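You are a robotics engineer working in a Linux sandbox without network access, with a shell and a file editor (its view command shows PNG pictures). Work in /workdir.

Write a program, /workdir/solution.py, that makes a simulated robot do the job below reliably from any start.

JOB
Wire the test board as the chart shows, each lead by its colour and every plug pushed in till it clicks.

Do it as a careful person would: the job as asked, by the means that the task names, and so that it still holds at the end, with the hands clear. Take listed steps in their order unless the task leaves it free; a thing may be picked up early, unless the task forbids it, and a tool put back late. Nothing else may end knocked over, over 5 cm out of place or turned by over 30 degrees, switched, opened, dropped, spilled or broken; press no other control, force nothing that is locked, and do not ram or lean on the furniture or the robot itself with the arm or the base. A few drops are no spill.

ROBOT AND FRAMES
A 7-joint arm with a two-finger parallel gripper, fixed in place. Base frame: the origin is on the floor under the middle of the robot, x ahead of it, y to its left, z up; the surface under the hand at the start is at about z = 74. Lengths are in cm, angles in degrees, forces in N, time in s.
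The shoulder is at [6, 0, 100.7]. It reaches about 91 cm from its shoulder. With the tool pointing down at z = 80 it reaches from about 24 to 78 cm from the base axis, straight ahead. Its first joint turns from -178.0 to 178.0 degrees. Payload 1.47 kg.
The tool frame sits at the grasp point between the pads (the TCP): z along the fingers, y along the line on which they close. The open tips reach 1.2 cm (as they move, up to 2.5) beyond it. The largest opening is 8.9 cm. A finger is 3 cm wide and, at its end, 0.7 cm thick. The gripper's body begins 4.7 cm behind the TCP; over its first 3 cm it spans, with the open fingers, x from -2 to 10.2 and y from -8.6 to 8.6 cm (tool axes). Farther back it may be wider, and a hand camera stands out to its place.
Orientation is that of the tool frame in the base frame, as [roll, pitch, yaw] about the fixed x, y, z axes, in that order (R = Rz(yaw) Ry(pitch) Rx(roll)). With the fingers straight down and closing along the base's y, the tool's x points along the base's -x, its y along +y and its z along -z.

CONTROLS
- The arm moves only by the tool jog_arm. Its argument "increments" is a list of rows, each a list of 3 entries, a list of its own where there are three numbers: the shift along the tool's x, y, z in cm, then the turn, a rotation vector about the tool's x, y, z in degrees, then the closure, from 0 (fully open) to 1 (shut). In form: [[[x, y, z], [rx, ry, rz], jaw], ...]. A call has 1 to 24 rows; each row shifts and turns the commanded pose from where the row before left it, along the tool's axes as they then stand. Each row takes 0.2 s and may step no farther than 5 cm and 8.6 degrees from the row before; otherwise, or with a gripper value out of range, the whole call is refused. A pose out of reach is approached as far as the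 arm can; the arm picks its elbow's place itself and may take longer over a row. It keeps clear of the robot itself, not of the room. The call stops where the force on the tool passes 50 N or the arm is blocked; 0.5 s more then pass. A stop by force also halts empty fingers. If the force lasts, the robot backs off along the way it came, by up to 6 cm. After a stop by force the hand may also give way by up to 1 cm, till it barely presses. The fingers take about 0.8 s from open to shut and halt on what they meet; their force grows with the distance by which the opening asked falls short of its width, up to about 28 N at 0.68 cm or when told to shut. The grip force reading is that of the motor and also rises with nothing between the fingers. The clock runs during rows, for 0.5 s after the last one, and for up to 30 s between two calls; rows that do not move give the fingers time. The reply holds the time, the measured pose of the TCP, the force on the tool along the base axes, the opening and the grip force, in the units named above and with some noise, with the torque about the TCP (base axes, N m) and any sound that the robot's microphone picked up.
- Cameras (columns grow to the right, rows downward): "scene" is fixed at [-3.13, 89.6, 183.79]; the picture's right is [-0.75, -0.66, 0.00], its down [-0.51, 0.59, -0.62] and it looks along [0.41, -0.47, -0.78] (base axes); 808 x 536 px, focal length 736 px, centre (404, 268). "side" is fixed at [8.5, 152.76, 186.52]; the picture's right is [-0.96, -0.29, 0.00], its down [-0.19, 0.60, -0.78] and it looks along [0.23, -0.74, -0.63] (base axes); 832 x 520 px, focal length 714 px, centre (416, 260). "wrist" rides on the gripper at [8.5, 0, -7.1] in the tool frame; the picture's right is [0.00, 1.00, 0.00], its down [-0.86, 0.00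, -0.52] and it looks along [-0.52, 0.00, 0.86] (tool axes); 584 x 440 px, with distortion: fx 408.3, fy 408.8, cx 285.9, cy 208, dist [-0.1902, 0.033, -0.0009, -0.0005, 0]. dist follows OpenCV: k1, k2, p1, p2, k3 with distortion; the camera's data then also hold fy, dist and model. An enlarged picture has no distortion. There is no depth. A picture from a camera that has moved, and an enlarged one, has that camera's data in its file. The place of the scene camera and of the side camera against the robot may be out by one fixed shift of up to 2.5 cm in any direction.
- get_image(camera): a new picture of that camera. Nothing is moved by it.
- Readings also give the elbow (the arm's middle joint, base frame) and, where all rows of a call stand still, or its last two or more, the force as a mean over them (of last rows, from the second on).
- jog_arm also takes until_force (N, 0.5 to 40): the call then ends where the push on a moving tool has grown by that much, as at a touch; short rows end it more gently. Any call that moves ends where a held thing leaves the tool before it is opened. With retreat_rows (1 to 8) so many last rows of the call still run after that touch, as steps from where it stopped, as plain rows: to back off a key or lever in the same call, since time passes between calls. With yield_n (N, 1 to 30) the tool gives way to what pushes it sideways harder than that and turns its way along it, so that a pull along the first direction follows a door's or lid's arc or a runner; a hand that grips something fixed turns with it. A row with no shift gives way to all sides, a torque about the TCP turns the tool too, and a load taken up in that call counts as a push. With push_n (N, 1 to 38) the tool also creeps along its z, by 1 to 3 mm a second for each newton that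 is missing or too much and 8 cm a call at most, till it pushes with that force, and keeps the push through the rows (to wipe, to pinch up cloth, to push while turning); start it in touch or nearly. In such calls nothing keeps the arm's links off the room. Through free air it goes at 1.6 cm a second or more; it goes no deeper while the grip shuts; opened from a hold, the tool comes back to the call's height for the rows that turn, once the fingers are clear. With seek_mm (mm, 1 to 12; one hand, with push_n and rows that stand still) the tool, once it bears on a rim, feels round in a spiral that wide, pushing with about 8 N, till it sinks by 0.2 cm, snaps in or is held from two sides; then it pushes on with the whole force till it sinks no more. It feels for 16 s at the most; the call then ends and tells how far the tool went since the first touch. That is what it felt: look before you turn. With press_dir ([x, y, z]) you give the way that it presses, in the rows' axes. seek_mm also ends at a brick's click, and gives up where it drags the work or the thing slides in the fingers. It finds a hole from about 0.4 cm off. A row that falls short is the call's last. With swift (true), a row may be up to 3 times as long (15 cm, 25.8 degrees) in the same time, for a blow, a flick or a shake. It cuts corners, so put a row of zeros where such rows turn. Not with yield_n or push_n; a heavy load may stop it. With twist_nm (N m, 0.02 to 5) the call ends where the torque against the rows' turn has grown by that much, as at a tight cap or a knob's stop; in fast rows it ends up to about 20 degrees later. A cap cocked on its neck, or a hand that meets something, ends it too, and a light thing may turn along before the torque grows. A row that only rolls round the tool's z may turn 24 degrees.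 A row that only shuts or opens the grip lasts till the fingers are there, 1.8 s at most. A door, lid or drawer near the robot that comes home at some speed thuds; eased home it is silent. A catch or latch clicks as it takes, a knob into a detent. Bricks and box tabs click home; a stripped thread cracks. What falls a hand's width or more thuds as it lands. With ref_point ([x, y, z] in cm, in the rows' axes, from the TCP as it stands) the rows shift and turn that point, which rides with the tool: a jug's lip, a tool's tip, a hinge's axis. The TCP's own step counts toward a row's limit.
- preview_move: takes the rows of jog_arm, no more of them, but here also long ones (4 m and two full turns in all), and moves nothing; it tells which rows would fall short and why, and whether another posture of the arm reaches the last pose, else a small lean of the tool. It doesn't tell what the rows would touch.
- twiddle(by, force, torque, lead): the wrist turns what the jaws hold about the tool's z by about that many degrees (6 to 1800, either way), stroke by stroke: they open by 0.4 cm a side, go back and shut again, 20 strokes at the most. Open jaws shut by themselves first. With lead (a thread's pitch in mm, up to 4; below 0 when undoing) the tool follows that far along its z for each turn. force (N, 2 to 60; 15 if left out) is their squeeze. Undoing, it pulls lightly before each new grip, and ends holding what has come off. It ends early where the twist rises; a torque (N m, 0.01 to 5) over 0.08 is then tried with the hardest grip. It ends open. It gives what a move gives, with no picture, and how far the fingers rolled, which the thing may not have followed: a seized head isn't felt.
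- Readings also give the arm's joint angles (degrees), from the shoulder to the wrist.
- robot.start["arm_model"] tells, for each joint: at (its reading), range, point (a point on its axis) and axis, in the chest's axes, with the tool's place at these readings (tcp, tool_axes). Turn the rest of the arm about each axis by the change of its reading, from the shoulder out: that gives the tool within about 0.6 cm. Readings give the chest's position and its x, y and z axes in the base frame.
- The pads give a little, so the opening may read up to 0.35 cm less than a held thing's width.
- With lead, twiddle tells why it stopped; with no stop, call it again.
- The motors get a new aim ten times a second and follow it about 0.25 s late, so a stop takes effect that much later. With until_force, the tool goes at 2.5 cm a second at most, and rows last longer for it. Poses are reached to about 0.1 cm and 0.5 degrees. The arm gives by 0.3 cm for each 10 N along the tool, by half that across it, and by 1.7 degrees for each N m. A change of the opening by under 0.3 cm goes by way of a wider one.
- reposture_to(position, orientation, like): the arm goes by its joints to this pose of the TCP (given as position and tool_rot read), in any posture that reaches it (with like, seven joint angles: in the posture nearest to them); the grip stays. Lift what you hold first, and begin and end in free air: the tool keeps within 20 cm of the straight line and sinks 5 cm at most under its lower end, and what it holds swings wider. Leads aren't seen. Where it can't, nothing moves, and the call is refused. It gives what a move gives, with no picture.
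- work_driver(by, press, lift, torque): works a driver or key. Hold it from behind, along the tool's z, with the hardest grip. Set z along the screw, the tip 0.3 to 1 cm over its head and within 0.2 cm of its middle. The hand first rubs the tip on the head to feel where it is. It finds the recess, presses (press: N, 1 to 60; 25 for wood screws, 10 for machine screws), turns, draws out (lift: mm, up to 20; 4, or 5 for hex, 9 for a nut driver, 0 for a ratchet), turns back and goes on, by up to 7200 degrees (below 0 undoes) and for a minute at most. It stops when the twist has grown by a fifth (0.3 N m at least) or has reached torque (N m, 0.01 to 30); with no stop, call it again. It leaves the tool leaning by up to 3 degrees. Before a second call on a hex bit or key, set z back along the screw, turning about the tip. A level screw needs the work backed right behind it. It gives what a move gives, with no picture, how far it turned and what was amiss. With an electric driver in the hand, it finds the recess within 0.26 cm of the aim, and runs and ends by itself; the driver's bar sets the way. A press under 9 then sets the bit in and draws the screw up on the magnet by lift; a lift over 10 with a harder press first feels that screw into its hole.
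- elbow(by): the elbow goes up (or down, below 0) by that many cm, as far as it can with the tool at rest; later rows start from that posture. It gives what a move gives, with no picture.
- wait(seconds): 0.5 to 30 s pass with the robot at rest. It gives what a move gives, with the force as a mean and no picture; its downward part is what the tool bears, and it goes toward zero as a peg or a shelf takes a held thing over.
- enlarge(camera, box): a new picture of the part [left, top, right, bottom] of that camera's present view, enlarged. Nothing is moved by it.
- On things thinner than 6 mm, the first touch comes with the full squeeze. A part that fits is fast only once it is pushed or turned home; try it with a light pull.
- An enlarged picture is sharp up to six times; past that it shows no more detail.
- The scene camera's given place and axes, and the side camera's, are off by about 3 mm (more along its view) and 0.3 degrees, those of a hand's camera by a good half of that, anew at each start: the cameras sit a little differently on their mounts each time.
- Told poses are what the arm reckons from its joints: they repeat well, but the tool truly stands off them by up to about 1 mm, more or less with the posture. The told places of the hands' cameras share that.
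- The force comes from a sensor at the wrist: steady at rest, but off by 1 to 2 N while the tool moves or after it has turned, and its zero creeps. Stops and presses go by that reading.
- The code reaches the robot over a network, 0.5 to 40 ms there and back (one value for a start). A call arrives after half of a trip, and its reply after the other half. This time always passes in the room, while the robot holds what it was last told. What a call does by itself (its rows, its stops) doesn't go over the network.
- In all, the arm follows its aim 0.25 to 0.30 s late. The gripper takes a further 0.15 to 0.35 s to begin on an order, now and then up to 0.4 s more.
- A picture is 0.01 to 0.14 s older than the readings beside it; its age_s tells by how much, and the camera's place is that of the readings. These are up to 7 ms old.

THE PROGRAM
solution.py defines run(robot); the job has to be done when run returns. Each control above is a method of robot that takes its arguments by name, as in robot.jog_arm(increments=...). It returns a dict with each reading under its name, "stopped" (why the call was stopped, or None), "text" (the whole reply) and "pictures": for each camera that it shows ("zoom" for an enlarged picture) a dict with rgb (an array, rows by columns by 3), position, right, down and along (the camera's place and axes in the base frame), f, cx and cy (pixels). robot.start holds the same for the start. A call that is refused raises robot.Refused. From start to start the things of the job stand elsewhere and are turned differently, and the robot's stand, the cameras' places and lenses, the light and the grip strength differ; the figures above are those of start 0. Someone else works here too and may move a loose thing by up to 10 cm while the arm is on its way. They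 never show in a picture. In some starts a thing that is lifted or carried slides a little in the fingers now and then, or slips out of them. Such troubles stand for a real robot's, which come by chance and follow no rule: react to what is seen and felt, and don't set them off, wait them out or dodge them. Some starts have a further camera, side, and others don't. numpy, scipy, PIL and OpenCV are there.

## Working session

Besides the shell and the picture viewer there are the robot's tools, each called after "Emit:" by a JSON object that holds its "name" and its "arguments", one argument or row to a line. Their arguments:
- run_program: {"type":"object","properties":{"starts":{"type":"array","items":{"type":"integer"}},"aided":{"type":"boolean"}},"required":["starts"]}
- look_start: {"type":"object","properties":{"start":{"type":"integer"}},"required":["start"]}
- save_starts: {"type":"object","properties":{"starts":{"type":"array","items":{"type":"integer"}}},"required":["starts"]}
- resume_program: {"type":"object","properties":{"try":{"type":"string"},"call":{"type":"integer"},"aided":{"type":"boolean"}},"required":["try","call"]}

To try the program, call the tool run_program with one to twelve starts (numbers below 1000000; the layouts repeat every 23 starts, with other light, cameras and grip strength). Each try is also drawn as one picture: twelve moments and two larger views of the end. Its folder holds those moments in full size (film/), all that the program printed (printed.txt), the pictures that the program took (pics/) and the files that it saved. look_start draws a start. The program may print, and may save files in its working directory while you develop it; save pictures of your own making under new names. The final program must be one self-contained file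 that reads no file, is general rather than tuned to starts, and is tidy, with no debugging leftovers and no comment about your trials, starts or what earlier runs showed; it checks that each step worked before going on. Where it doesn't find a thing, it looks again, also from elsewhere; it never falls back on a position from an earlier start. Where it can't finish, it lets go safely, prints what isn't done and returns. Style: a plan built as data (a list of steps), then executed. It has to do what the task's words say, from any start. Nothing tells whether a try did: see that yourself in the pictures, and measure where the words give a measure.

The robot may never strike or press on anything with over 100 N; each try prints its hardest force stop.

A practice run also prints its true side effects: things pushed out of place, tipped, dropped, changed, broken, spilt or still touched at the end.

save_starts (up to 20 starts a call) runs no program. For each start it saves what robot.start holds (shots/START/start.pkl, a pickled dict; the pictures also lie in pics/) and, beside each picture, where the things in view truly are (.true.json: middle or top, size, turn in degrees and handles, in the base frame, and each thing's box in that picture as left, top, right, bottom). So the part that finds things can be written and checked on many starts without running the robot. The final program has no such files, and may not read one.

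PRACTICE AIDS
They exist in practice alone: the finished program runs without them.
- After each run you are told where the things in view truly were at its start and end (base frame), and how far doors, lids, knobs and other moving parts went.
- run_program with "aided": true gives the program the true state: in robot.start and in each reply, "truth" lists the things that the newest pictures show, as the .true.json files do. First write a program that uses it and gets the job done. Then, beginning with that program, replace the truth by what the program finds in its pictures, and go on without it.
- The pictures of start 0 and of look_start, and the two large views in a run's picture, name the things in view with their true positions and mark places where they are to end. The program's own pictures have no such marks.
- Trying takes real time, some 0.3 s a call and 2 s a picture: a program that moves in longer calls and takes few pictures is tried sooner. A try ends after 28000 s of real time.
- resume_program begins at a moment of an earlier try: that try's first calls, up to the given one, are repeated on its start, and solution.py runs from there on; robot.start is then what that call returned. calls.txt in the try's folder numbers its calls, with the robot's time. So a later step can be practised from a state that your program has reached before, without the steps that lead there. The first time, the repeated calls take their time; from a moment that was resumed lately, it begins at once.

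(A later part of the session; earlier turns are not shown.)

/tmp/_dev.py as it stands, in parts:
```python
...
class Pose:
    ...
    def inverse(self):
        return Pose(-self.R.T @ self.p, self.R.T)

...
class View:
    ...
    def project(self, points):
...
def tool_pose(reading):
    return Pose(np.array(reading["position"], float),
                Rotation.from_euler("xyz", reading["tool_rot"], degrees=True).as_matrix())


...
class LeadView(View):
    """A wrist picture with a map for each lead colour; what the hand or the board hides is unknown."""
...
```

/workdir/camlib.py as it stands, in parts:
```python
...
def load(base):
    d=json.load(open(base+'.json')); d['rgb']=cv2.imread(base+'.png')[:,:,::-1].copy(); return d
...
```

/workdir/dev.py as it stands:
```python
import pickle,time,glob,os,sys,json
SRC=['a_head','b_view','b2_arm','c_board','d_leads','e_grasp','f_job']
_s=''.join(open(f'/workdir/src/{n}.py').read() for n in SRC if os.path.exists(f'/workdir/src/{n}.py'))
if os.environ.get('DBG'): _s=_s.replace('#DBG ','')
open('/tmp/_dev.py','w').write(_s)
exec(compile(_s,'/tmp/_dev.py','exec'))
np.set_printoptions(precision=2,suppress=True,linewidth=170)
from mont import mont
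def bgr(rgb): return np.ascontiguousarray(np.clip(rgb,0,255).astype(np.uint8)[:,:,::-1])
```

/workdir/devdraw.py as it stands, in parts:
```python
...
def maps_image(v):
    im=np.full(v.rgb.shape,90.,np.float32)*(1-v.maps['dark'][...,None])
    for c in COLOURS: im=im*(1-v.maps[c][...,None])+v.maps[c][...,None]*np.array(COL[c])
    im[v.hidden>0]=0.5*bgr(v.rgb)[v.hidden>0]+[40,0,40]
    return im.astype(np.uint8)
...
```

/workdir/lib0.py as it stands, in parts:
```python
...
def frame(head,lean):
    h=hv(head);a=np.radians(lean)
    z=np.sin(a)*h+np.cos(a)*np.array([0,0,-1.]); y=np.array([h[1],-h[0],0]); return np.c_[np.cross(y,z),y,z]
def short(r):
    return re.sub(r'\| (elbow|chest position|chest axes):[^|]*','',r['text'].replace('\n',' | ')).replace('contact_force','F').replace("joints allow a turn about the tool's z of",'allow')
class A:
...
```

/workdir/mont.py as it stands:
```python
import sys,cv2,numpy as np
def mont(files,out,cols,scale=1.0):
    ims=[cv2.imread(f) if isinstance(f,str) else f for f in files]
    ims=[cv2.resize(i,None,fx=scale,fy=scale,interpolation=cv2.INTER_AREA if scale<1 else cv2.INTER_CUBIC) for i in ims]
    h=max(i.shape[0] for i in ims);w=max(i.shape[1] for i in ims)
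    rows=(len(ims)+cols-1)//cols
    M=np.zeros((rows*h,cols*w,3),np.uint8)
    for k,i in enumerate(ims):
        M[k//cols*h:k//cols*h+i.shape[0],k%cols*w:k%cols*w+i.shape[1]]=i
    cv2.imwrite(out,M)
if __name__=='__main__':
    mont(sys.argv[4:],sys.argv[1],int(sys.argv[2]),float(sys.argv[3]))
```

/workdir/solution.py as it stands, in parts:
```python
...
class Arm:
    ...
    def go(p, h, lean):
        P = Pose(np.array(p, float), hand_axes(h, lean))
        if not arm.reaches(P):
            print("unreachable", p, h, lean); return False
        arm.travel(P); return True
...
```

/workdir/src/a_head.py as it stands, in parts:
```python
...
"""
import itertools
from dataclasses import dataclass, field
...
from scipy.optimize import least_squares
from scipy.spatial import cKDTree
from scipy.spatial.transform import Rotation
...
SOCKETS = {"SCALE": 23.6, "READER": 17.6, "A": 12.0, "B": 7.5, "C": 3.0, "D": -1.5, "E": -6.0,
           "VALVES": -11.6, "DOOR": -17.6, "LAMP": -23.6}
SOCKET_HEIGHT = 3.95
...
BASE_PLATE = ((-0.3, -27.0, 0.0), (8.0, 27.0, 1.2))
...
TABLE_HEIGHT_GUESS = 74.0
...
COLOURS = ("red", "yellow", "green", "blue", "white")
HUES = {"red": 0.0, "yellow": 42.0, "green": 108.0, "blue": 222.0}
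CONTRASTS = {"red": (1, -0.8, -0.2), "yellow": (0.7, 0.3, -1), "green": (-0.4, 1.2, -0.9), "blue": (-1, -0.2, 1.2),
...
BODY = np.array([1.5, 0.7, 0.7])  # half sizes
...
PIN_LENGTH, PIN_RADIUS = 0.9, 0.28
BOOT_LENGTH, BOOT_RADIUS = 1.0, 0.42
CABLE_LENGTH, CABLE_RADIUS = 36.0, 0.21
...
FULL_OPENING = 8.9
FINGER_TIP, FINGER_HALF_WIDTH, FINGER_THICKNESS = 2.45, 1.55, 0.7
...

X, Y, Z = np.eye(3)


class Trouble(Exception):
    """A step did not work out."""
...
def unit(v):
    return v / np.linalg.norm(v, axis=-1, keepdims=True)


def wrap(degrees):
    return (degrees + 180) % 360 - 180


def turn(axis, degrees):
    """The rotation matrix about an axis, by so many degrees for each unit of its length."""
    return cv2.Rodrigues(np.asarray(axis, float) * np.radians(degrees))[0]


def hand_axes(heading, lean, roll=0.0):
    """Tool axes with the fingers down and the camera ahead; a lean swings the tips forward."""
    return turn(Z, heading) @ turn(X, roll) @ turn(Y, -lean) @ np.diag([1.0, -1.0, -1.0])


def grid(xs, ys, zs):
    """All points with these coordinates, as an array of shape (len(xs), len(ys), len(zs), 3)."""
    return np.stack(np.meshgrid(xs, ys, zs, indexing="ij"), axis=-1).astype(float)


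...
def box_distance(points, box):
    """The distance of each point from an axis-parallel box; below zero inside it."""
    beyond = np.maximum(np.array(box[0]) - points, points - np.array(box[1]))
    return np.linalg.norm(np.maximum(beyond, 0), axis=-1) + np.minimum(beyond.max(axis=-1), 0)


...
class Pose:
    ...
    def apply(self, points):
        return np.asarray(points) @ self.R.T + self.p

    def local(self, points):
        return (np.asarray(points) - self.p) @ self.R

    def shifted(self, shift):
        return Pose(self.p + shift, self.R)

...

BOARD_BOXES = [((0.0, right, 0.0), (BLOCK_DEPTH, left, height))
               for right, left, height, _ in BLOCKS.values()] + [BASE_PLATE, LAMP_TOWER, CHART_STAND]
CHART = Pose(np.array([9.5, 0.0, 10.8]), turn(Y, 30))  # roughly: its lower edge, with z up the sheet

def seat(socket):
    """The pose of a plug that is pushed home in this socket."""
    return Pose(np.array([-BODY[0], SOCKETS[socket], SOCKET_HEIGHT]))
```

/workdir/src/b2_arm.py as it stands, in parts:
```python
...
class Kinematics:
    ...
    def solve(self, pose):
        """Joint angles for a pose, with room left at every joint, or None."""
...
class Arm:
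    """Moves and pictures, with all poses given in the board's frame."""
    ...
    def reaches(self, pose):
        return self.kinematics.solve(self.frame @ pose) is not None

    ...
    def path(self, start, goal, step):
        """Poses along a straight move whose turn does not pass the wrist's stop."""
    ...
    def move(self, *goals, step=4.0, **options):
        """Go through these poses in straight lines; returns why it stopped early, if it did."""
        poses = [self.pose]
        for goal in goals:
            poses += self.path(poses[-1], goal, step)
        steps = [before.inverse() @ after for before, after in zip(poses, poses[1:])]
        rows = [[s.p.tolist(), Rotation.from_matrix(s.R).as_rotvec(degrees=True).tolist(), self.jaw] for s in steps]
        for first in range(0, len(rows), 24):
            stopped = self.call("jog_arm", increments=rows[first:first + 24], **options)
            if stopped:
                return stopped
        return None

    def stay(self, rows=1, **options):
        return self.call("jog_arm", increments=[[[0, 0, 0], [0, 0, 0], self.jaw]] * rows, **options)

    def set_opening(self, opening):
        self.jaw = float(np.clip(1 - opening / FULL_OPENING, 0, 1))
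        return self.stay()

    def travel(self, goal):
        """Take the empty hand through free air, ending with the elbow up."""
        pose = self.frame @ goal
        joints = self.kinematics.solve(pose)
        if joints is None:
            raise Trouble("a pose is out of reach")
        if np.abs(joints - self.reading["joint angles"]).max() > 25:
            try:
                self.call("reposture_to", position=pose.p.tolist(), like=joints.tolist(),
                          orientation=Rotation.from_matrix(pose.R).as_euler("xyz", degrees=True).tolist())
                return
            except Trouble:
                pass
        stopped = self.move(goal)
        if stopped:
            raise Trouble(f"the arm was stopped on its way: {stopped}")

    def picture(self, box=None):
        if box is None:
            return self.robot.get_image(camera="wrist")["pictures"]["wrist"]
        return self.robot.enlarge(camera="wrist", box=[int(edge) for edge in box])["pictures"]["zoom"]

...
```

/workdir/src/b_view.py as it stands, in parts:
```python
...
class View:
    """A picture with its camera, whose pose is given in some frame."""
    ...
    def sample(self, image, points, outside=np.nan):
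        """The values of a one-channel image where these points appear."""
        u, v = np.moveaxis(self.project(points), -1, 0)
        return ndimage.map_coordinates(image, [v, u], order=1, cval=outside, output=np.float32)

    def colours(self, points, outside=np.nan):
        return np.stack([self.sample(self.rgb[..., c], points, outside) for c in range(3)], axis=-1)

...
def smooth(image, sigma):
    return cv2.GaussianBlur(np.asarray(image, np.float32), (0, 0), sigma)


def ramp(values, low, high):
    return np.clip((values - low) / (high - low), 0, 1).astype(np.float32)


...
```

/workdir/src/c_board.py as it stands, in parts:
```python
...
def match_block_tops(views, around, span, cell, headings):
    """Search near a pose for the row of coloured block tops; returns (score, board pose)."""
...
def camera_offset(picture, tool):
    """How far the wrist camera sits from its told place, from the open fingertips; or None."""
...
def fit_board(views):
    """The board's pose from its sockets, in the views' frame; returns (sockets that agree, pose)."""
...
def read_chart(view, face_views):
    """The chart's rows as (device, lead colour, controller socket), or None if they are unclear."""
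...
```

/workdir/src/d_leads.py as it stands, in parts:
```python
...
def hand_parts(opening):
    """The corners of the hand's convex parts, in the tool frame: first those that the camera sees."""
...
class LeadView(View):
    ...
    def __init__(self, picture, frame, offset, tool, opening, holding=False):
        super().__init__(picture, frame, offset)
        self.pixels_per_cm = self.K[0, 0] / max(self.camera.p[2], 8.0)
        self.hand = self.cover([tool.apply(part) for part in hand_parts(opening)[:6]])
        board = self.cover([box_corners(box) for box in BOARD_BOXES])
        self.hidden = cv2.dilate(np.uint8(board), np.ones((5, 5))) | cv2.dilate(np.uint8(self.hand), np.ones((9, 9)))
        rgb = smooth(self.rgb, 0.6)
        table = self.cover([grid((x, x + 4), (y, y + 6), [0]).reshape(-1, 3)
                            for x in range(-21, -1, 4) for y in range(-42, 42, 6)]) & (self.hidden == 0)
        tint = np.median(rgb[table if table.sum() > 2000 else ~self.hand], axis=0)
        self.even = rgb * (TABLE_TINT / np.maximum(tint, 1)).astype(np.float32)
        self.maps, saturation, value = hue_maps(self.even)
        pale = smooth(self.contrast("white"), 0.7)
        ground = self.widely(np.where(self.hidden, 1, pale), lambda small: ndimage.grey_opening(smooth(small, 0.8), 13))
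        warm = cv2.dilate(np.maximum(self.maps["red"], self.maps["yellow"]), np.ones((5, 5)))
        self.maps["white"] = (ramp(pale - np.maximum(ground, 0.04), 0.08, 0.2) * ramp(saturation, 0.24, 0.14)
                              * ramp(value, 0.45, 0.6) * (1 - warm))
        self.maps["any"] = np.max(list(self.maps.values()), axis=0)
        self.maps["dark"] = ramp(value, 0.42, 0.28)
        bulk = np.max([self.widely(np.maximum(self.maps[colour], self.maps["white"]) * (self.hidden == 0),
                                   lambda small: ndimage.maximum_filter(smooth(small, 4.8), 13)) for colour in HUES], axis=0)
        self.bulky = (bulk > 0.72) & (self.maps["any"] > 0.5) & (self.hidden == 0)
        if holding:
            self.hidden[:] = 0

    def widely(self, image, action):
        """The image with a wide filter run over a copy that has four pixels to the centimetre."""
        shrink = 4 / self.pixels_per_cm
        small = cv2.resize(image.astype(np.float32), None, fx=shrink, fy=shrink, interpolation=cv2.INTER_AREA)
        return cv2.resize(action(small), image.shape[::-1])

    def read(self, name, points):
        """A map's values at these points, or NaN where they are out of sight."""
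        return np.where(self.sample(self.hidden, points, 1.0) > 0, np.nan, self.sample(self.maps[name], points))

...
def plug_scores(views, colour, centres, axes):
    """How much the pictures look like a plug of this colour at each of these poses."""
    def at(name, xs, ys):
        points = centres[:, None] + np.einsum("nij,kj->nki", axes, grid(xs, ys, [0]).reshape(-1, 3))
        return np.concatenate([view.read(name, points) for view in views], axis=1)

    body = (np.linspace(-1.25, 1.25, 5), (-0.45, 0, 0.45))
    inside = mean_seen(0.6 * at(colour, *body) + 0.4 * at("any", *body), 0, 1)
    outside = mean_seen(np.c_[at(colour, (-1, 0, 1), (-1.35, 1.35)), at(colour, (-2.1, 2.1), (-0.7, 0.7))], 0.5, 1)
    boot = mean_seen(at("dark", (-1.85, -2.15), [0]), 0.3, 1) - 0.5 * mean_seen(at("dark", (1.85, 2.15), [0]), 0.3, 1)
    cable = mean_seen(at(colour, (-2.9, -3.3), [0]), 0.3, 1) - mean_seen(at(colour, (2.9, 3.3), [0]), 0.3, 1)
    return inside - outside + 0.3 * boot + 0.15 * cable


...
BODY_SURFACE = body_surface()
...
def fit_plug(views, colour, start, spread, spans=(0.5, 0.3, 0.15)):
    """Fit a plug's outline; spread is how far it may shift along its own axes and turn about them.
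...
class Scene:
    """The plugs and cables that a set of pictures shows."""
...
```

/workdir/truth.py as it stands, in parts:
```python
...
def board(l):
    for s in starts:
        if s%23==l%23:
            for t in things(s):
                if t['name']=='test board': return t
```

View /workdir/v/m1.png

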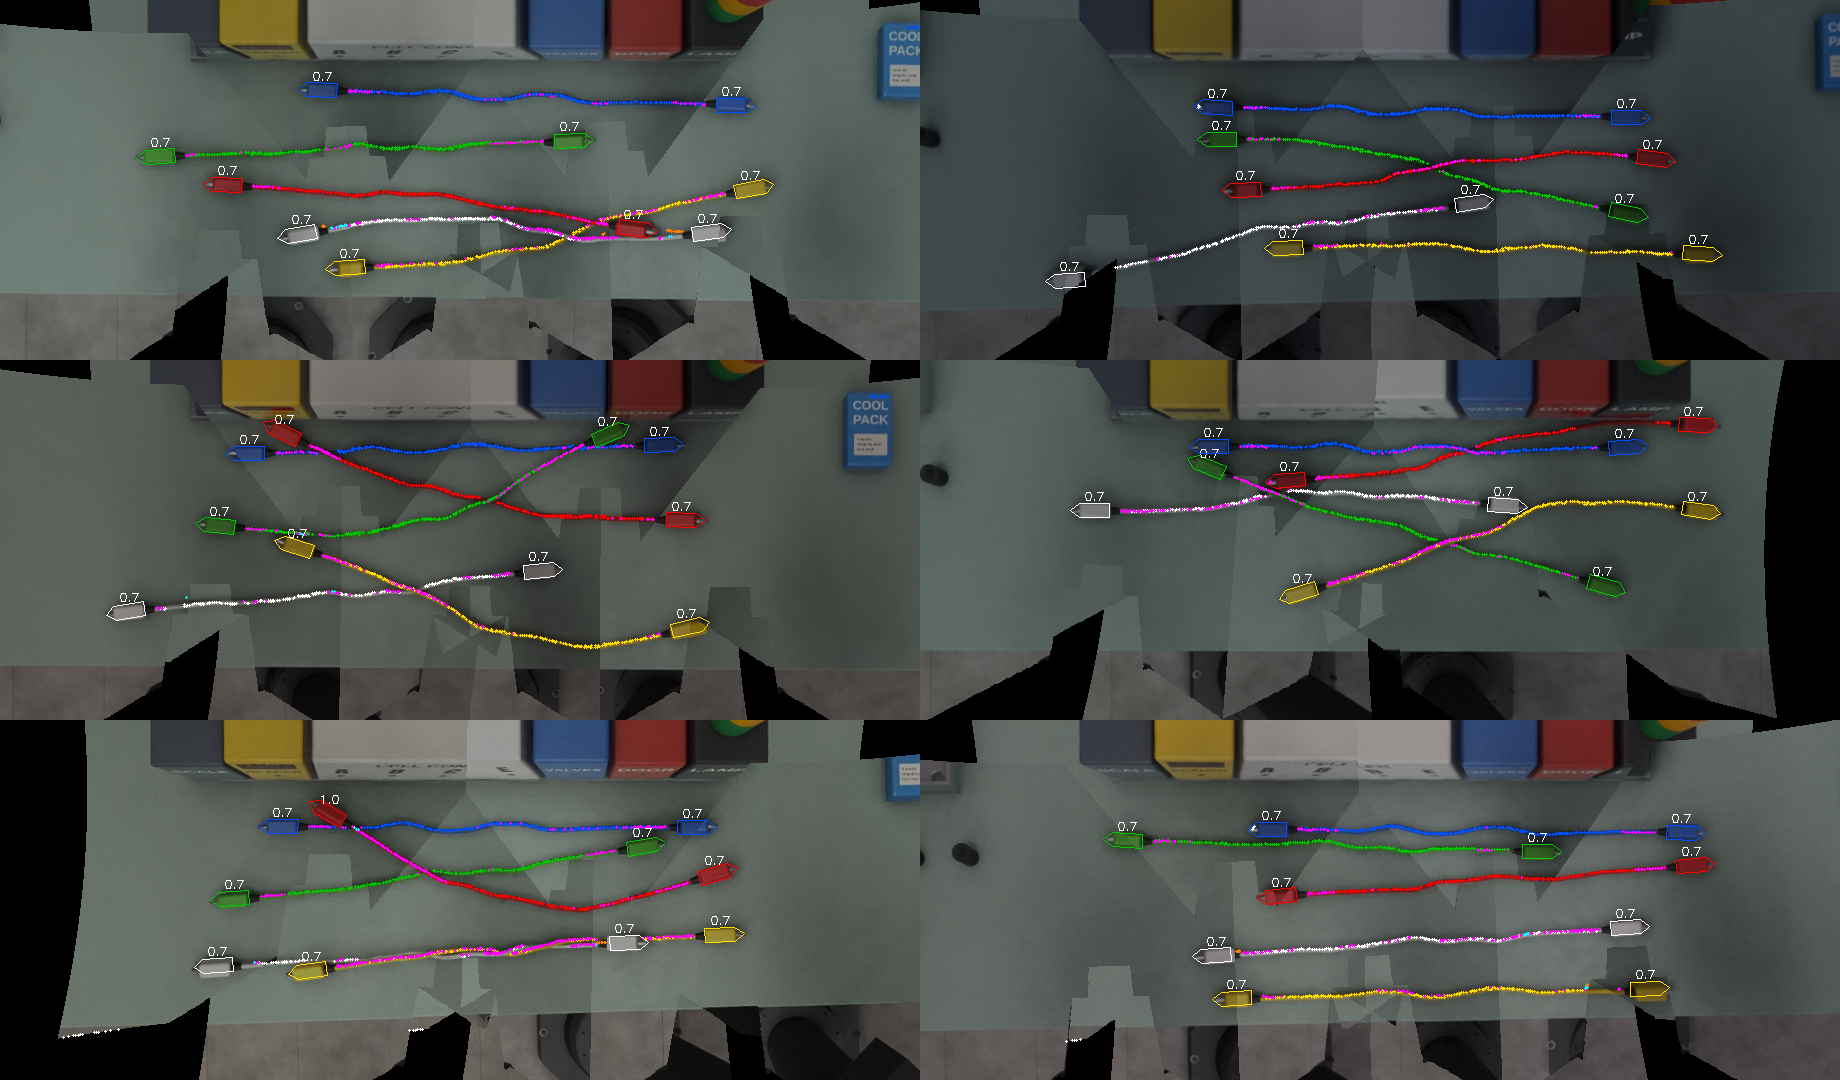

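```bash
cd /workdir; cat > t7.py <<'EOF'
from dev import *
from devdraw import *
ims=[]
for s,P in ((1,(-17.25,-24.7,.7)),(15,(-16.3,-16.6,1.)),(15,(-19,14.8,.7)),(15,(-18.5,24.2,.7))):
    L=pickle.load(open(f'runs/011_start{s}/log.pkl','rb')); p,R,off=pickle.load(open(f'runs/011_start{s}/fit.pkl','rb')); F=Pose(p,R)
    V=[LeadView(q,F,off,F.inverse()@tool_pose(r),r['opening']) for n,q,r in L['pics'] if n=='survey']
    for v in V:
        u,w=v.project(np.array(P)).astype(int)
        if 0<u<584 and 0<w<440 and not v.hand[w,u]:
            c=lambda im: cv2.getRectSubPix(im,(80,50),(float(u),float(w)))
            ims.append(np.vstack([c(bgr(v.rgb)),c(maps_image(v))])); print(s,v.rgb[w,u],v.even[w,u])
mont(ims,'v/m1.png',6,3.5)
EOF
python3 t7.py
```

```text
1 [252. 255. 255.] [0.92 0.95 0.94]
1 [202. 202. 200.] [0.76 0.77 0.76]
1 [255. 255. 255.] [0.91 0.93 0.92]
15 [251. 251. 246.] [0.89 0.93 0.93]
15 [247. 239. 231.] [0.86 0.88 0.87]
15 [255. 255. 107.] [0.88 0.93 0.39]
15 [255. 255. 255.] [0.89 0.93 0.95]
15 [251. 248. 240.] [0.89 0.93 0.92]
```

View /workdir/v/m1.png

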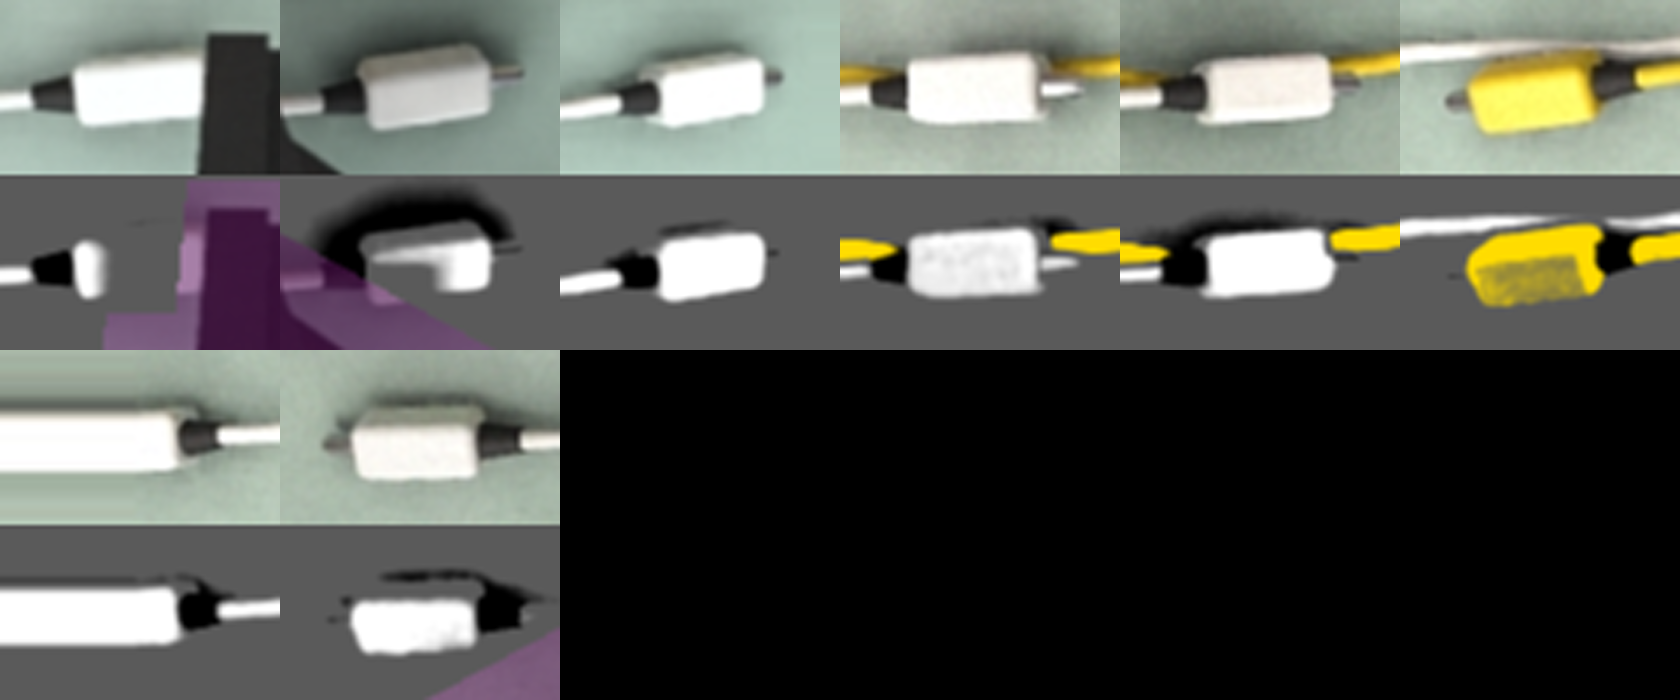

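```bash
cd /workdir; python3 - <<'EOF'
s=open('/workdir/src/d_leads.py').read()
s=s.replace('''        ground = self.widely(np.where(self.hidden, 1, pale), lambda small: ndimage.grey_opening(smooth(small, 0.8), 13))
''','''        ground = self.widely(np.where(self.hidden, 9, pale),
                             lambda small: ndimage.maximum_filter(ndimage.minimum_filter(small, 15) * (small < 0.6), 17))
''').replace("0.08, 0.2) * ramp(saturation","0.07, 0.17) * ramp(saturation")
open('/workdir/src/d_leads.py','w').write(s)
s=open('/workdir/src/a_head.py').read()
s=s.replace('"yellow": 42.0','"yellow": 47.0')
s=s.replace('''BOARD_BOXES =''','''MOUNT_LEAN = 31.0  # at this lean the wrist camera looks straight down
BOARD_BOXES =''') if False else s
open('/workdir/src/a_head.py','w').write(s)
EOF
cat > src/e_grasp.py <<'EOF'


# ---------------------------------------------------------------- choosing grasps

@functools.lru_cache(maxsize=None)
def hand_points(opening):
    """Points along the edges of the hand's parts, in the tool frame."""
    points = []
    for corners in hand_parts(opening):
        for i, j in {tuple(sorted(edge)) for face in ConvexHull(corners).simplices
                     for edge in itertools.combinations(face, 2)}:
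            gap = 0.7 if corners[:, 2].max() > -7 else 2.0
            points.append(np.linspace(corners[i], corners[j], int(np.linalg.norm(corners[i] - corners[j]) / gap) + 2))
    points = np.concatenate(points)
    return points[np.unique(np.round(points / 0.3), axis=0, return_index=True)[1]]


def board_distance(points):
    """How far each point is from the board and the chart; exact where they are near."""
    distance = -points[..., 0] + BASE_PLATE[0][0]
    near = distance < 1.5
    close = points[near]
    distance[near] = np.min([box_distance(close, box) for box in BOARD_BOXES]
                            + [box_distance(CHART.local(close), CHART_SHEET)], axis=0)
    return distance


def clearance(tool, opening):
    return board_distance(tool.apply(hand_points(round(opening, 1)))).min()


def obstacles(scene, colour, around, spare):
    """Points near a place, with their weights; the lead's own parts within `spare` of it are left out."""
    groups = [(scene.clutter, 2.0, None)] + [(points, 1.0, name) for name, points in scene.cables.items()]
    groups += [(plug.points(), 3.0 if plug.socket else 2.0, plug.colour) for plug in scene.plugs]
    points, weights = [], []
    for group, weight, name in groups:
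        distance = np.linalg.norm((group - around)[:, :2], axis=1)
        points.append(group[(distance < 8) & (distance > (spare if name == colour else -1))])
        weights.append(np.full(len(points[-1]), weight))
    return np.concatenate(points), np.concatenate(weights)


def crowding(places, axes, openings, points, weights):
    """For each hand pose, how badly the fingers would land on these points or shut on them."""
    if not len(points):
        return np.zeros(len(places))
    x, y, z = np.moveaxis((points[None] - places[:, None]) @ axes, -1, 0)
    x, y = np.abs(x), np.abs(y) - openings[:, None] / 2
    plate = np.minimum(FINGER_HALF_WIDTH - x, FINGER_TIP - z)
    caught = np.minimum(plate, -y)
    touched = np.max([np.minimum(plate, np.minimum(y, FINGER_THICKNESS - y)),
                      np.minimum(np.minimum(0.9 - x, 1.55 - z), np.minimum(y, 1.3 - y)),
                      np.minimum(np.minimum(0.7 - x, -0.2 - 0.8 * y - z), np.minimum(y, 5.1 - y))], axis=0)
    return (3.0 * (weights * ramp(caught, -0.3, 0.1)).max(axis=1)
            + 2.0 * (weights * ramp(touched, -0.4, 0.1)).max(axis=1))


def place_hands(target, options):
    """Hand poses astride a target, for rows of (heading, lean, roll, opening, tip height, ahead, aside).

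    The tip height is that of the fingers' lowest corner over the table; ahead is how far their
    front corners lie beyond the target's middle."""
    heading, lean, roll, opening, height, ahead, aside = options.T
    axes = Rotation.from_euler("ZXY", np.c_[heading, roll, -lean], degrees=True).as_matrix() * [1, -1, -1]
    forward = np.c_[np.cos(np.radians(heading)), np.sin(np.radians(heading)), 0 * heading]
    sag = np.abs(axes[:, 2, 0]) * FINGER_HALF_WIDTH + np.abs(axes[:, 2, 1]) * (opening / 2 + FINGER_THICKNESS)
    rules = np.stack([np.tile(Z, (len(options), 1)), forward, axes[:, :, 1]], axis=1)
    wanted = np.c_[height + sag - target[2], ahead - FINGER_HALF_WIDTH * np.sum(axes[:, :, 0] * forward, axis=1), aside]
    tips = target + np.linalg.solve(rules, wanted[..., None])[..., 0]
    return tips - FINGER_TIP * axes[:, :, 2], axes


def bite(places, axes, sides):
    """For each hand pose, the share of the two given sets of points that the worse pad covers."""
    x, _, z = np.moveaxis((sides.reshape(-1, 3)[None] - places[:, None]) @ axes, -1, 0)
    covered = ramp(np.abs(x), 1.6, 1.3) * ramp(z, FINGER_TIP, FINGER_TIP - 0.25)
    return covered.reshape(len(places), 2, -1).mean(axis=2).min(axis=1)


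@dataclass
class Grasp:
    cost: float
    colour: str
    tool: Pose
    opening: float
    plug: Plug = None  # None for a pinch of the cable
    socket: str = None  # None if the hold only serves to shift the lead


def first_feasible(arm, costs, places, axes, openings, also=lambda index: True):
    """The cheapest hand pose that is in reach and keeps off the board, as (cost, index), or None."""
    best, solved = None, 0
    for index in np.argsort(costs)[:2500]:
        if costs[index] > (best[0] if best else 30) or solved > 40:
            break
        tool = Pose(places[index], axes[index])
        room = clearance(tool, openings[index])
        cost = costs[index] + 3 * max(0.0, 0.55 - room)
        if room > 0.12 and (best is None or cost < best[0]) and clearance(withdrawn(tool), openings[index]) > 0.12:
            solved += 1
            if arm.reaches(tool) and arm.reaches(withdrawn(tool)) and also(index):
                best = (cost, index)
    return best


def withdrawn(tool, distance=3.5):
    return tool.shifted(-distance * tool.R[:, 2])


def tool_at_socket(socket, held, back=0.0, up=0.0):
    """The tool pose that puts a held plug in line with a socket, so far short of home."""
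    return seat(socket).shifted(np.array([-back, 0.0, up])) @ held.inverse()


def can_insert(arm, socket, held):
    home = tool_at_socket(socket, held)
    return clearance(home, RELEASE_OPENING) > 0.05 and arm.reaches(home) and arm.reaches(tool_at_socket(socket, held, 4, 3))


def squared(held):
    """A held plug's pose as the flat pads leave it: midway between them and parallel to them."""
    x = unit(held.R[:, 0] * [1, 0, 1])
    return Pose(held.p * [1, 0, 1], np.c_[x, -Y, np.cross(x, -Y)])


def lies_under(scene, plug):
    """Whether another lead lies across this plug."""
    points, _ = obstacles(scene, plug.colour, plug.pose.p, 9.0)
    x, y, z = plug.pose.local(points).T
    return np.sum((np.abs(x) < 2.3) & (np.abs(y) < 0.6) & (z > 0.4) & (z < 3.0)) >= 3


def plug_grasp(arm, scene, plug, socket, rng, noise):
    """The best grasp of a plug: one that can seat it in this socket, or else one that can shift it."""
    pose = plug.pose
    tilt = np.degrees(np.arcsin(pose.R[2, 1]))
    heights = [0.05, 0.5, 0.75] if pose.p[2] < 1.5 else [max(0.05, pose.p[2] - drop) for drop in (1.3, 0.7, 0.2)]
    turned = {0: (28, 20, 12, 3), 180: (3, 15)}
    options = np.array([(pose.heading + flip, lean + pose.pitch * (-1 if flip else 1), roll, opening, height, ahead, aside)
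                        for flip, leans in turned.items() for lean in leans
                        for roll in (0, -7, 7, -13, 13, -19, 19, -24, 24, -29, 29)
                        for opening, aside in ((2.8, 0), (2.1, 0), (2.1, -0.15), (2.1, 0.15))
                        for height in heights for ahead in (1.1, 0.5, -0.3, 2.2, 3.1)
                        if lean < 15 or abs(roll) < 15])
    places, axes = place_hands(pose.p, options)
    sides = np.array([grid(np.linspace(-1.3, 1.3, 7), [y], np.linspace(-0.5, 0.55, 6)) for y in (-0.7, 0.7)])
    hold = bite(places, axes, pose.apply(sides.reshape(2, -1, 3)))
    options, places, axes, hold = (values[hold > 0.05] for values in (options, places, axes, hold))
    heading, lean, roll, opening, height, ahead, aside = options.T
    flipped = heading != pose.heading
    skew = np.abs(roll - np.where(flipped, -tilt, tilt))
    seats = ~flipped & (ahead < 1.2) & (hold > 0.2) & (skew < 10) & (lean - pose.pitch > 8)
    costs = (crowding(places, axes, opening, *obstacles(scene, plug.colour, pose.p, 4.0))
             + 3.0 * ~seats + 6 * np.maximum(0.33 - hold, 0) + 0.04 * skew + 0.015 * np.abs(lean - 22)
             + 0.5 * (2.8 - opening) + 1.5 * np.abs(aside) + 0.2 * np.abs(ahead - 1.1) + noise * rng.random(len(hold)))

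    def held(index):
        return squared(Pose(places[index], axes[index]).inverse() @ pose)

    fits = np.flatnonzero(seats)
    verdicts = {}
    for index in fits:
        key = (lean[index], height[index], ahead[index])
        if key not in verdicts:
            verdicts[key] = can_insert(arm, socket, held(index))
        if not verdicts[key]:
            seats[index], costs[index] = False, costs[index] + 3.0
    best = first_feasible(arm, costs, places, axes, opening)
    if best is None:
        return None
    cost, index = best
    return Grasp(cost + 1.5 * lies_under(scene, plug), plug.colour, Pose(places[index], axes[index]), opening[index],
                 plug, socket if seats[index] else None)


def resting_place(arm, scene, colour, start, held, anchor, rng):
    """A tool pose that lays a held plug on a free spot, where it can be grasped well; None if there is none."""
    spots = grid(np.arange(-18, -7.4, 0.75), np.clip(start.p[1] + np.arange(-12, 8.1, 1.0) * np.sign(start.R[1, 0]), -34, 34),
                 [BODY[2]]).reshape(-1, 3)
    found = []
    for spot in spots:
        way = np.linalg.norm((spot - start.p)[:2])
        if way < 2.5 or (anchor is not None and np.linalg.norm(spot - anchor) > CABLE_LENGTH - 2):
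            continue
        points, weights = obstacles(scene, colour, spot, 9.0)
        for swing in (0, -25, 25, -55, 55):
            x, y, z = Pose(spot, turn(Z, start.heading + swing)).local(points).T
            gap = np.maximum(np.abs(x + 0.3) - 2.4, np.abs(y) - 0.7)
            bother = weights * (ramp(gap, 0.7, 0.1) + ramp(gap, 2.2, 1.2) * np.where(z > -0.1, 1.0, 0.3))
            across = abs(np.cos(np.radians(start.heading + swing)))
            cost = (bother.max(initial=0) + 0.07 * way + 0.015 * abs(swing) + 0.3 * rng.random()
                    + 0.5 * max(0.0, spot[0] + 8.5) + 1.5 * (across > 0.8 and np.cos(np.radians(start.heading + swing)) < 0))
            found.append((cost, spot, swing))
    for _, spot, swing in sorted(found, key=lambda item: item[0])[:60]:
        lying = Pose(spot, turn(Z, start.heading + swing))
        tool = lying @ held.inverse()
        regrasp = Pose(spot + 3 * Z, hand_axes(lying.heading, 12))
        if clearance(tool, RELEASE_OPENING) > 0.5 and arm.reaches(tool) and arm.reaches(regrasp):
            return tool
    return None
EOF
cat > src/f_job.py <<'EOF'


# ---------------------------------------------------------------- the job

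class Wirer:
    """The steps of the job, and what they have found out so far."""

    def __init__(self, robot):
        self.robot, self.arm = robot, Arm(robot)
        self.mount = tool_pose(robot.start).inverse() @ View(robot.start["pictures"]["wrist"]).camera
        self.rng = np.random.default_rng(0)
        self.face_pictures = []
        self.wiring = {}  # colour: its two sockets, the left one first
        self.clicked = {}  # socket: the colour of the plug that clicked into it
        self.setbacks = dict.fromkeys(COLOURS, 0)
        self.scene = None

    # ---- looking

    def outlook(self, camera, target):
        """A tool pose in reach from which the wrist camera looks at a target from about this place."""
        arm, camera, target = self.arm, np.array(camera, float), np.array(target, float)
        outward = unit((camera - arm.frame.local(arm.kinematics.shoulder)) * [1, 1, 0])
        facing = np.degrees(np.arctan2(outward[1], outward[0]))
        for shift, share in itertools.product((0, 3, -3, 6, -6, 9, -9, 13, -13, 17, -17), (0, 0.5, 1)):
            place = camera + shift * outward
            along = unit(target - place)
            down = unit(np.cross(along, turn(Z, share * facing) @ -Y))
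            tool = Pose(place, np.c_[np.cross(down, along), down, along]) @ self.mount.inverse()
            joints = arm.kinematics.solve(arm.frame @ tool)
            if joints is not None and joints[3] < 158 and clearance(tool, FULL_OPENING) > 4:
                return tool
        return None

    def pictures_from(self, stations):
        """Go to each (camera place, target) in turn and yield a wrist picture from there."""
        for camera, target in stations:
            tool = self.outlook(camera, target)
            if tool is not None:
                self.arm.travel(tool)
                yield self.arm.picture()

    def lead_view(self, picture, holding=False):
        arm = self.arm
        return LeadView(picture, arm.frame, arm.camera_offset, arm.pose, arm.opening, holding)

    def close_view(self, point, reach, holding=False):
        """An enlarged wrist picture of what lies within reach of a point."""
        arm, start = self.arm, self.robot.start["pictures"]["wrist"]
        view = View(start)
        view.camera = arm.pose @ self.mount
        size = np.array(view.rgb.shape[1::-1])
        half = np.minimum(size / size[1] * reach * start["f"] / np.linalg.norm(point - view.camera.p), size / 2)
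        middle = np.clip(view.project(point), half, size - half)
        return self.lead_view(arm.picture(np.r_[middle - half, middle + half]), holding)

    def rise(self):
        """Take the empty hand up and away from the board."""
        arm = self.arm
        here = arm.pose
        if here.p[2] < SAFE_HEIGHT - 1:
            arm.move(Pose(np.array([min(here.p[0], -7.0), here.p[1], SAFE_HEIGHT]), here.R))

    def survey(self, jitter=0.0):
        arm = self.arm
        self.rise()
        arm.jaw = 1.0
        arm.stay()
        stations = [(np.array(camera) + jitter * self.rng.uniform(-1, 1, 3), target) for camera, target in SURVEY]
        if arm.pose.p[1] < 0:
            stations.reverse()
        views = [self.lead_view(picture) for picture in self.pictures_from(stations)]
        self.scene = Scene(views)
        #DBG debug_scene(self, views)

    # ---- finding the board and the chart

    def spot_board(self):
        """Find the board roughly with the room's cameras, or failing that by looking round."""
        arm, start = self.arm, self.robot.start
        table = Pose(np.r_[arm.kinematics.shoulder[:2], TABLE_HEIGHT_GUESS])
        fixed = [name for name in start["pictures"] if name != "wrist"]
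        pictures = [start["pictures"][name] for name in fixed]
        for azimuth in (0, 45, 90, -45, -90, None):
            for picture in pictures:
                score, pose = match_block_tops([View(picture)], table, 90, 1.0, np.arange(-180, 180, 4))
                if score > 0.65:
                    arm.frame = pose
                    return
            if azimuth is not None:
                arm.travel(Pose(table.apply(turn(Z, azimuth) @ [36, 0, 42]), hand_axes(azimuth, 45)))
                pictures = [arm.picture()] + [self.robot.get_image(camera=name)["pictures"][name] for name in fixed]
        raise Trouble("the test board was not found")

    def measure_board(self):
        """Find the wrist camera's true place, and then the board's exact pose from its sockets."""
        arm = self.arm
        here = arm.pose
        if here.p[0] > -6:
            arm.move(Pose(np.array([-6.0, here.p[1], max(here.p[2], 28.0)]), here.R))
        arm.set_opening(FULL_OPENING)
        offsets = []
        for shift in (0, 4, -4):
            stations = [((-7, shift, 42), (-4, shift, 0)), ((-22, 12 + shift, 27), (-5, 12 + shift, 0)),
                        ((-22, shift - 12, 27), (-5, shift - 12, 0))]
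            pictures = []
            for picture in self.pictures_from(stations):
                pictures.append(picture)
                offsets.append(camera_offset(picture, tool_pose(arm.reading)))
            offsets = [offset for offset in offsets if offset is not None]
            if offsets:
                arm.camera_offset = np.median(offsets, axis=0)
            _, rough = match_block_tops(self.views(pictures), Pose(), 5, 0.35, np.arange(-12, 12.1, 1.0))
            arm.frame = arm.frame @ rough
            found, exact = fit_board(self.views(pictures[1:]))
            #DBG log("board", offsets, rough.p, exact.p, exact.heading, found)
            if len(found) >= 8:
                arm.frame = arm.frame @ exact
                self.face_pictures = pictures[1:]
                return
        raise Trouble("the board's sockets were not found")

    def views(self, pictures):
        return [View(picture, self.arm.frame, self.arm.camera_offset) for picture in pictures]

    def study_chart(self):
        stations = [((-14 + back, aside, 48), (11, aside, 17)) for back, aside in ((0, 0), (-4, 4), (2, -4), (-6, 0))]
        for picture in self.pictures_from(stations):
            rows = read_chart(self.views([picture])[0], self.views(self.face_pictures))
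            if rows:
                self.wiring = {colour: sorted((device, letter), key=SOCKETS.get, reverse=True)
                               for device, colour, letter in rows}
                return
        raise Trouble("the chart could not be read")

    # ---- deciding what to take next

    def open_sockets(self, colour):
        return [socket for socket in self.wiring[colour] if self.clicked.get(socket) != colour]

    def anchor(self, colour):
        """Where the lead's cable leaves the plug that is already in, if one is."""
        done = [socket for socket in self.wiring[colour] if self.clicked.get(socket) == colour]
        return seat(done[0]).apply([-BODY[0] - BOOT_LENGTH, 0, 0]) if done else None

    def choose_grasp(self):
        """The next grasp: plugs that lie against the board come first, then half-wired leads, then near ones."""
        options = []
        for plug in self.scene.loose:
            sockets = self.open_sockets(plug.colour)
            mates = [other for other in self.scene.loose if other.colour == plug.colour and other is not plug]
            if not sockets:
                continue
            socket = sockets[0] if plug.pose.p[1] > (mates[0].pose.p[1] if mates else 0) else sockets[-1]
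            urge = 0.1 * max(other.pose.p[0] for other in [plug] + mates) + 2.0 * (len(sockets) == 1)
            urge += 6.0 * (board_distance(plug.pose.p[None])[0] < 6.3)
            if mates:
                urge -= 0.05 * max(0.0, CABLE_LENGTH - np.linalg.norm(mates[0].pose.p - seat(socket).p))
            options.append((self.setbacks[plug.colour] - urge, plug, socket))
        best = None
        for handicap, plug, socket in sorted(options, key=lambda option: option[0]):
            if best is None or handicap < best[0]:
                grasp = plug_grasp(self.arm, self.scene, plug, socket, self.rng, min(0.5 * self.setbacks[plug.colour], 1.5))
                #DBG log("option", plug.colour, plug.pose.p, round(plug.pose.heading), round(handicap, 2), grasp and (round(grasp.cost, 2), grasp.socket))
                if grasp and (best is None or handicap + grasp.cost < best[0]):
                    best = (handicap + grasp.cost, grasp)
        return best and best[1]

    # ---- handling a plug

    def reach_for(self, grasp):
        """Bring the open fingers to just short of the grasp."""
        arm, near = self.arm, withdrawn(grasp.tool)
        for height in (SAFE_HEIGHT, 15.0, 11.0):
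            above = Pose(np.r_[near.p[:2], max(height, near.p[2])], near.R)
            if arm.reaches(above) and clearance(above, grasp.opening) > 0.5:
                break
        arm.travel(above)
        arm.jaw = 1 - grasp.opening / FULL_OPENING
        self.free_move(near.shifted(1.5 * Z), step=3.0)
        self.free_move(near, step=0.6)

    def free_move(self, *goals, **options):
        stopped = self.arm.move(*goals, **options)
        if stopped:
            raise Trouble(f"a move was stopped: {stopped}")

    def take(self, grasp):
        """Shut the fingers on a plug; returns its pose in the tool frame."""
        arm, plug = self.arm, grasp.plug
        self.reach_for(grasp)
        view = self.close_view(plug.pose.p, 5.0)
        pose, support = fit_plug([view], plug.colour, plug.pose, (0.5, 0.5, 0.05, 1, 1, 10))
        score = plug_scores([view], plug.colour, pose.p[None], pose.R[None])[0]
        #DBG debug_fit("near", view, plug.colour, pose, plug.pose, support, score)
        if score < 0.7 or np.linalg.norm(pose.p - plug.pose.p) > 0.8:
            raise Trouble(f"the {plug.colour} plug is not where it was seen")
        swing = turn(Z, wrap(pose.heading - plug.pose.heading))
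        tool = Pose(np.r_[pose.p[:2], plug.pose.p[2]] + swing @ (grasp.tool.p - plug.pose.p), swing @ grasp.tool.R)
        if clearance(tool, grasp.opening) < 0.05:
            tool = grasp.tool
        self.free_move(withdrawn(tool, 2.0), step=1.0)
        arm.move(tool, step=0.25, until_force=3.0)
        if np.linalg.norm(arm.pose.p - tool.p) > 0.45:
            raise Trouble(f"the fingers met something beside the {plug.colour} plug")
        arm.set_opening(0)
        if not 1.2 < arm.opening < 1.85:
            raise Trouble(f"the fingers shut to {arm.opening} cm on the {plug.colour} plug")
        return arm.pose.inverse() @ pose

    def look_in_hand(self, colour, held):
        """The plug's pose in the tool frame, as the wrist camera now shows it."""
        arm = self.arm
        if arm.opening < 1.0:
            raise Trouble(f"the {colour} plug slipped out")
        expected = arm.pose @ held
        view = self.close_view(expected.p, 3.4, holding=True)
        pose, support = fit_plug([view], colour, expected, (0.6, 0.08, 0.4, 2, 10, 2), (0.9, 0.5, 0.25, 0.12))
        #DBG debug_fit("hand", view, colour, pose, expected, support, arm.opening)
        return (arm.pose.inverse() @ pose) if support >= 25 else None

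    def carry(self, *goals):
        """Move a held plug gently, keeping the hand off the board."""
        arm = self.arm
        stopped = arm.move(*goals, step=0.5, until_force=7.0)
        if stopped or arm.opening < 0.2:
            raise Trouble(f"carrying was cut short: {stopped}")

    def route(self, start, goal):
        """Waypoints between two tool poses, bowed away from the board as far as the hand needs."""
        poses = self.arm.path(start, goal, 2.0)
        shares = np.arange(1, len(poses) + 1) / len(poses)
        for bow in np.arange(0, 12, 1.5):
            bowed = [pose.shifted(-bow * np.sqrt(np.sin(np.pi * share) + 1e-9) * X) for pose, share in zip(poses, shares)]
            if all(clearance(pose, 1.5) > 1.0 for pose in bowed[:-1]):
                break
        return bowed

    def lift(self, plug, height):
        """Raise a plug, drawing it back along its cable and away from the board."""
        here = self.arm.pose
        back = -unit(plug.pose.R[:, 0] * [1, 1, 0])
        back[0] = min(back[0], 0.0) if plug.pose.p[0] > -10 else back[0]
        out = -X * np.clip(plug.pose.p[0] + 8, 0, 3)
        rise = max(height - plug.pose.p[2], 1.0) * Z
        if lies_under(self.scene, plug):
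            self.carry(here.shifted(3.5 * back + 0.3 * Z), here.shifted(4 * back + out + rise))
        else:
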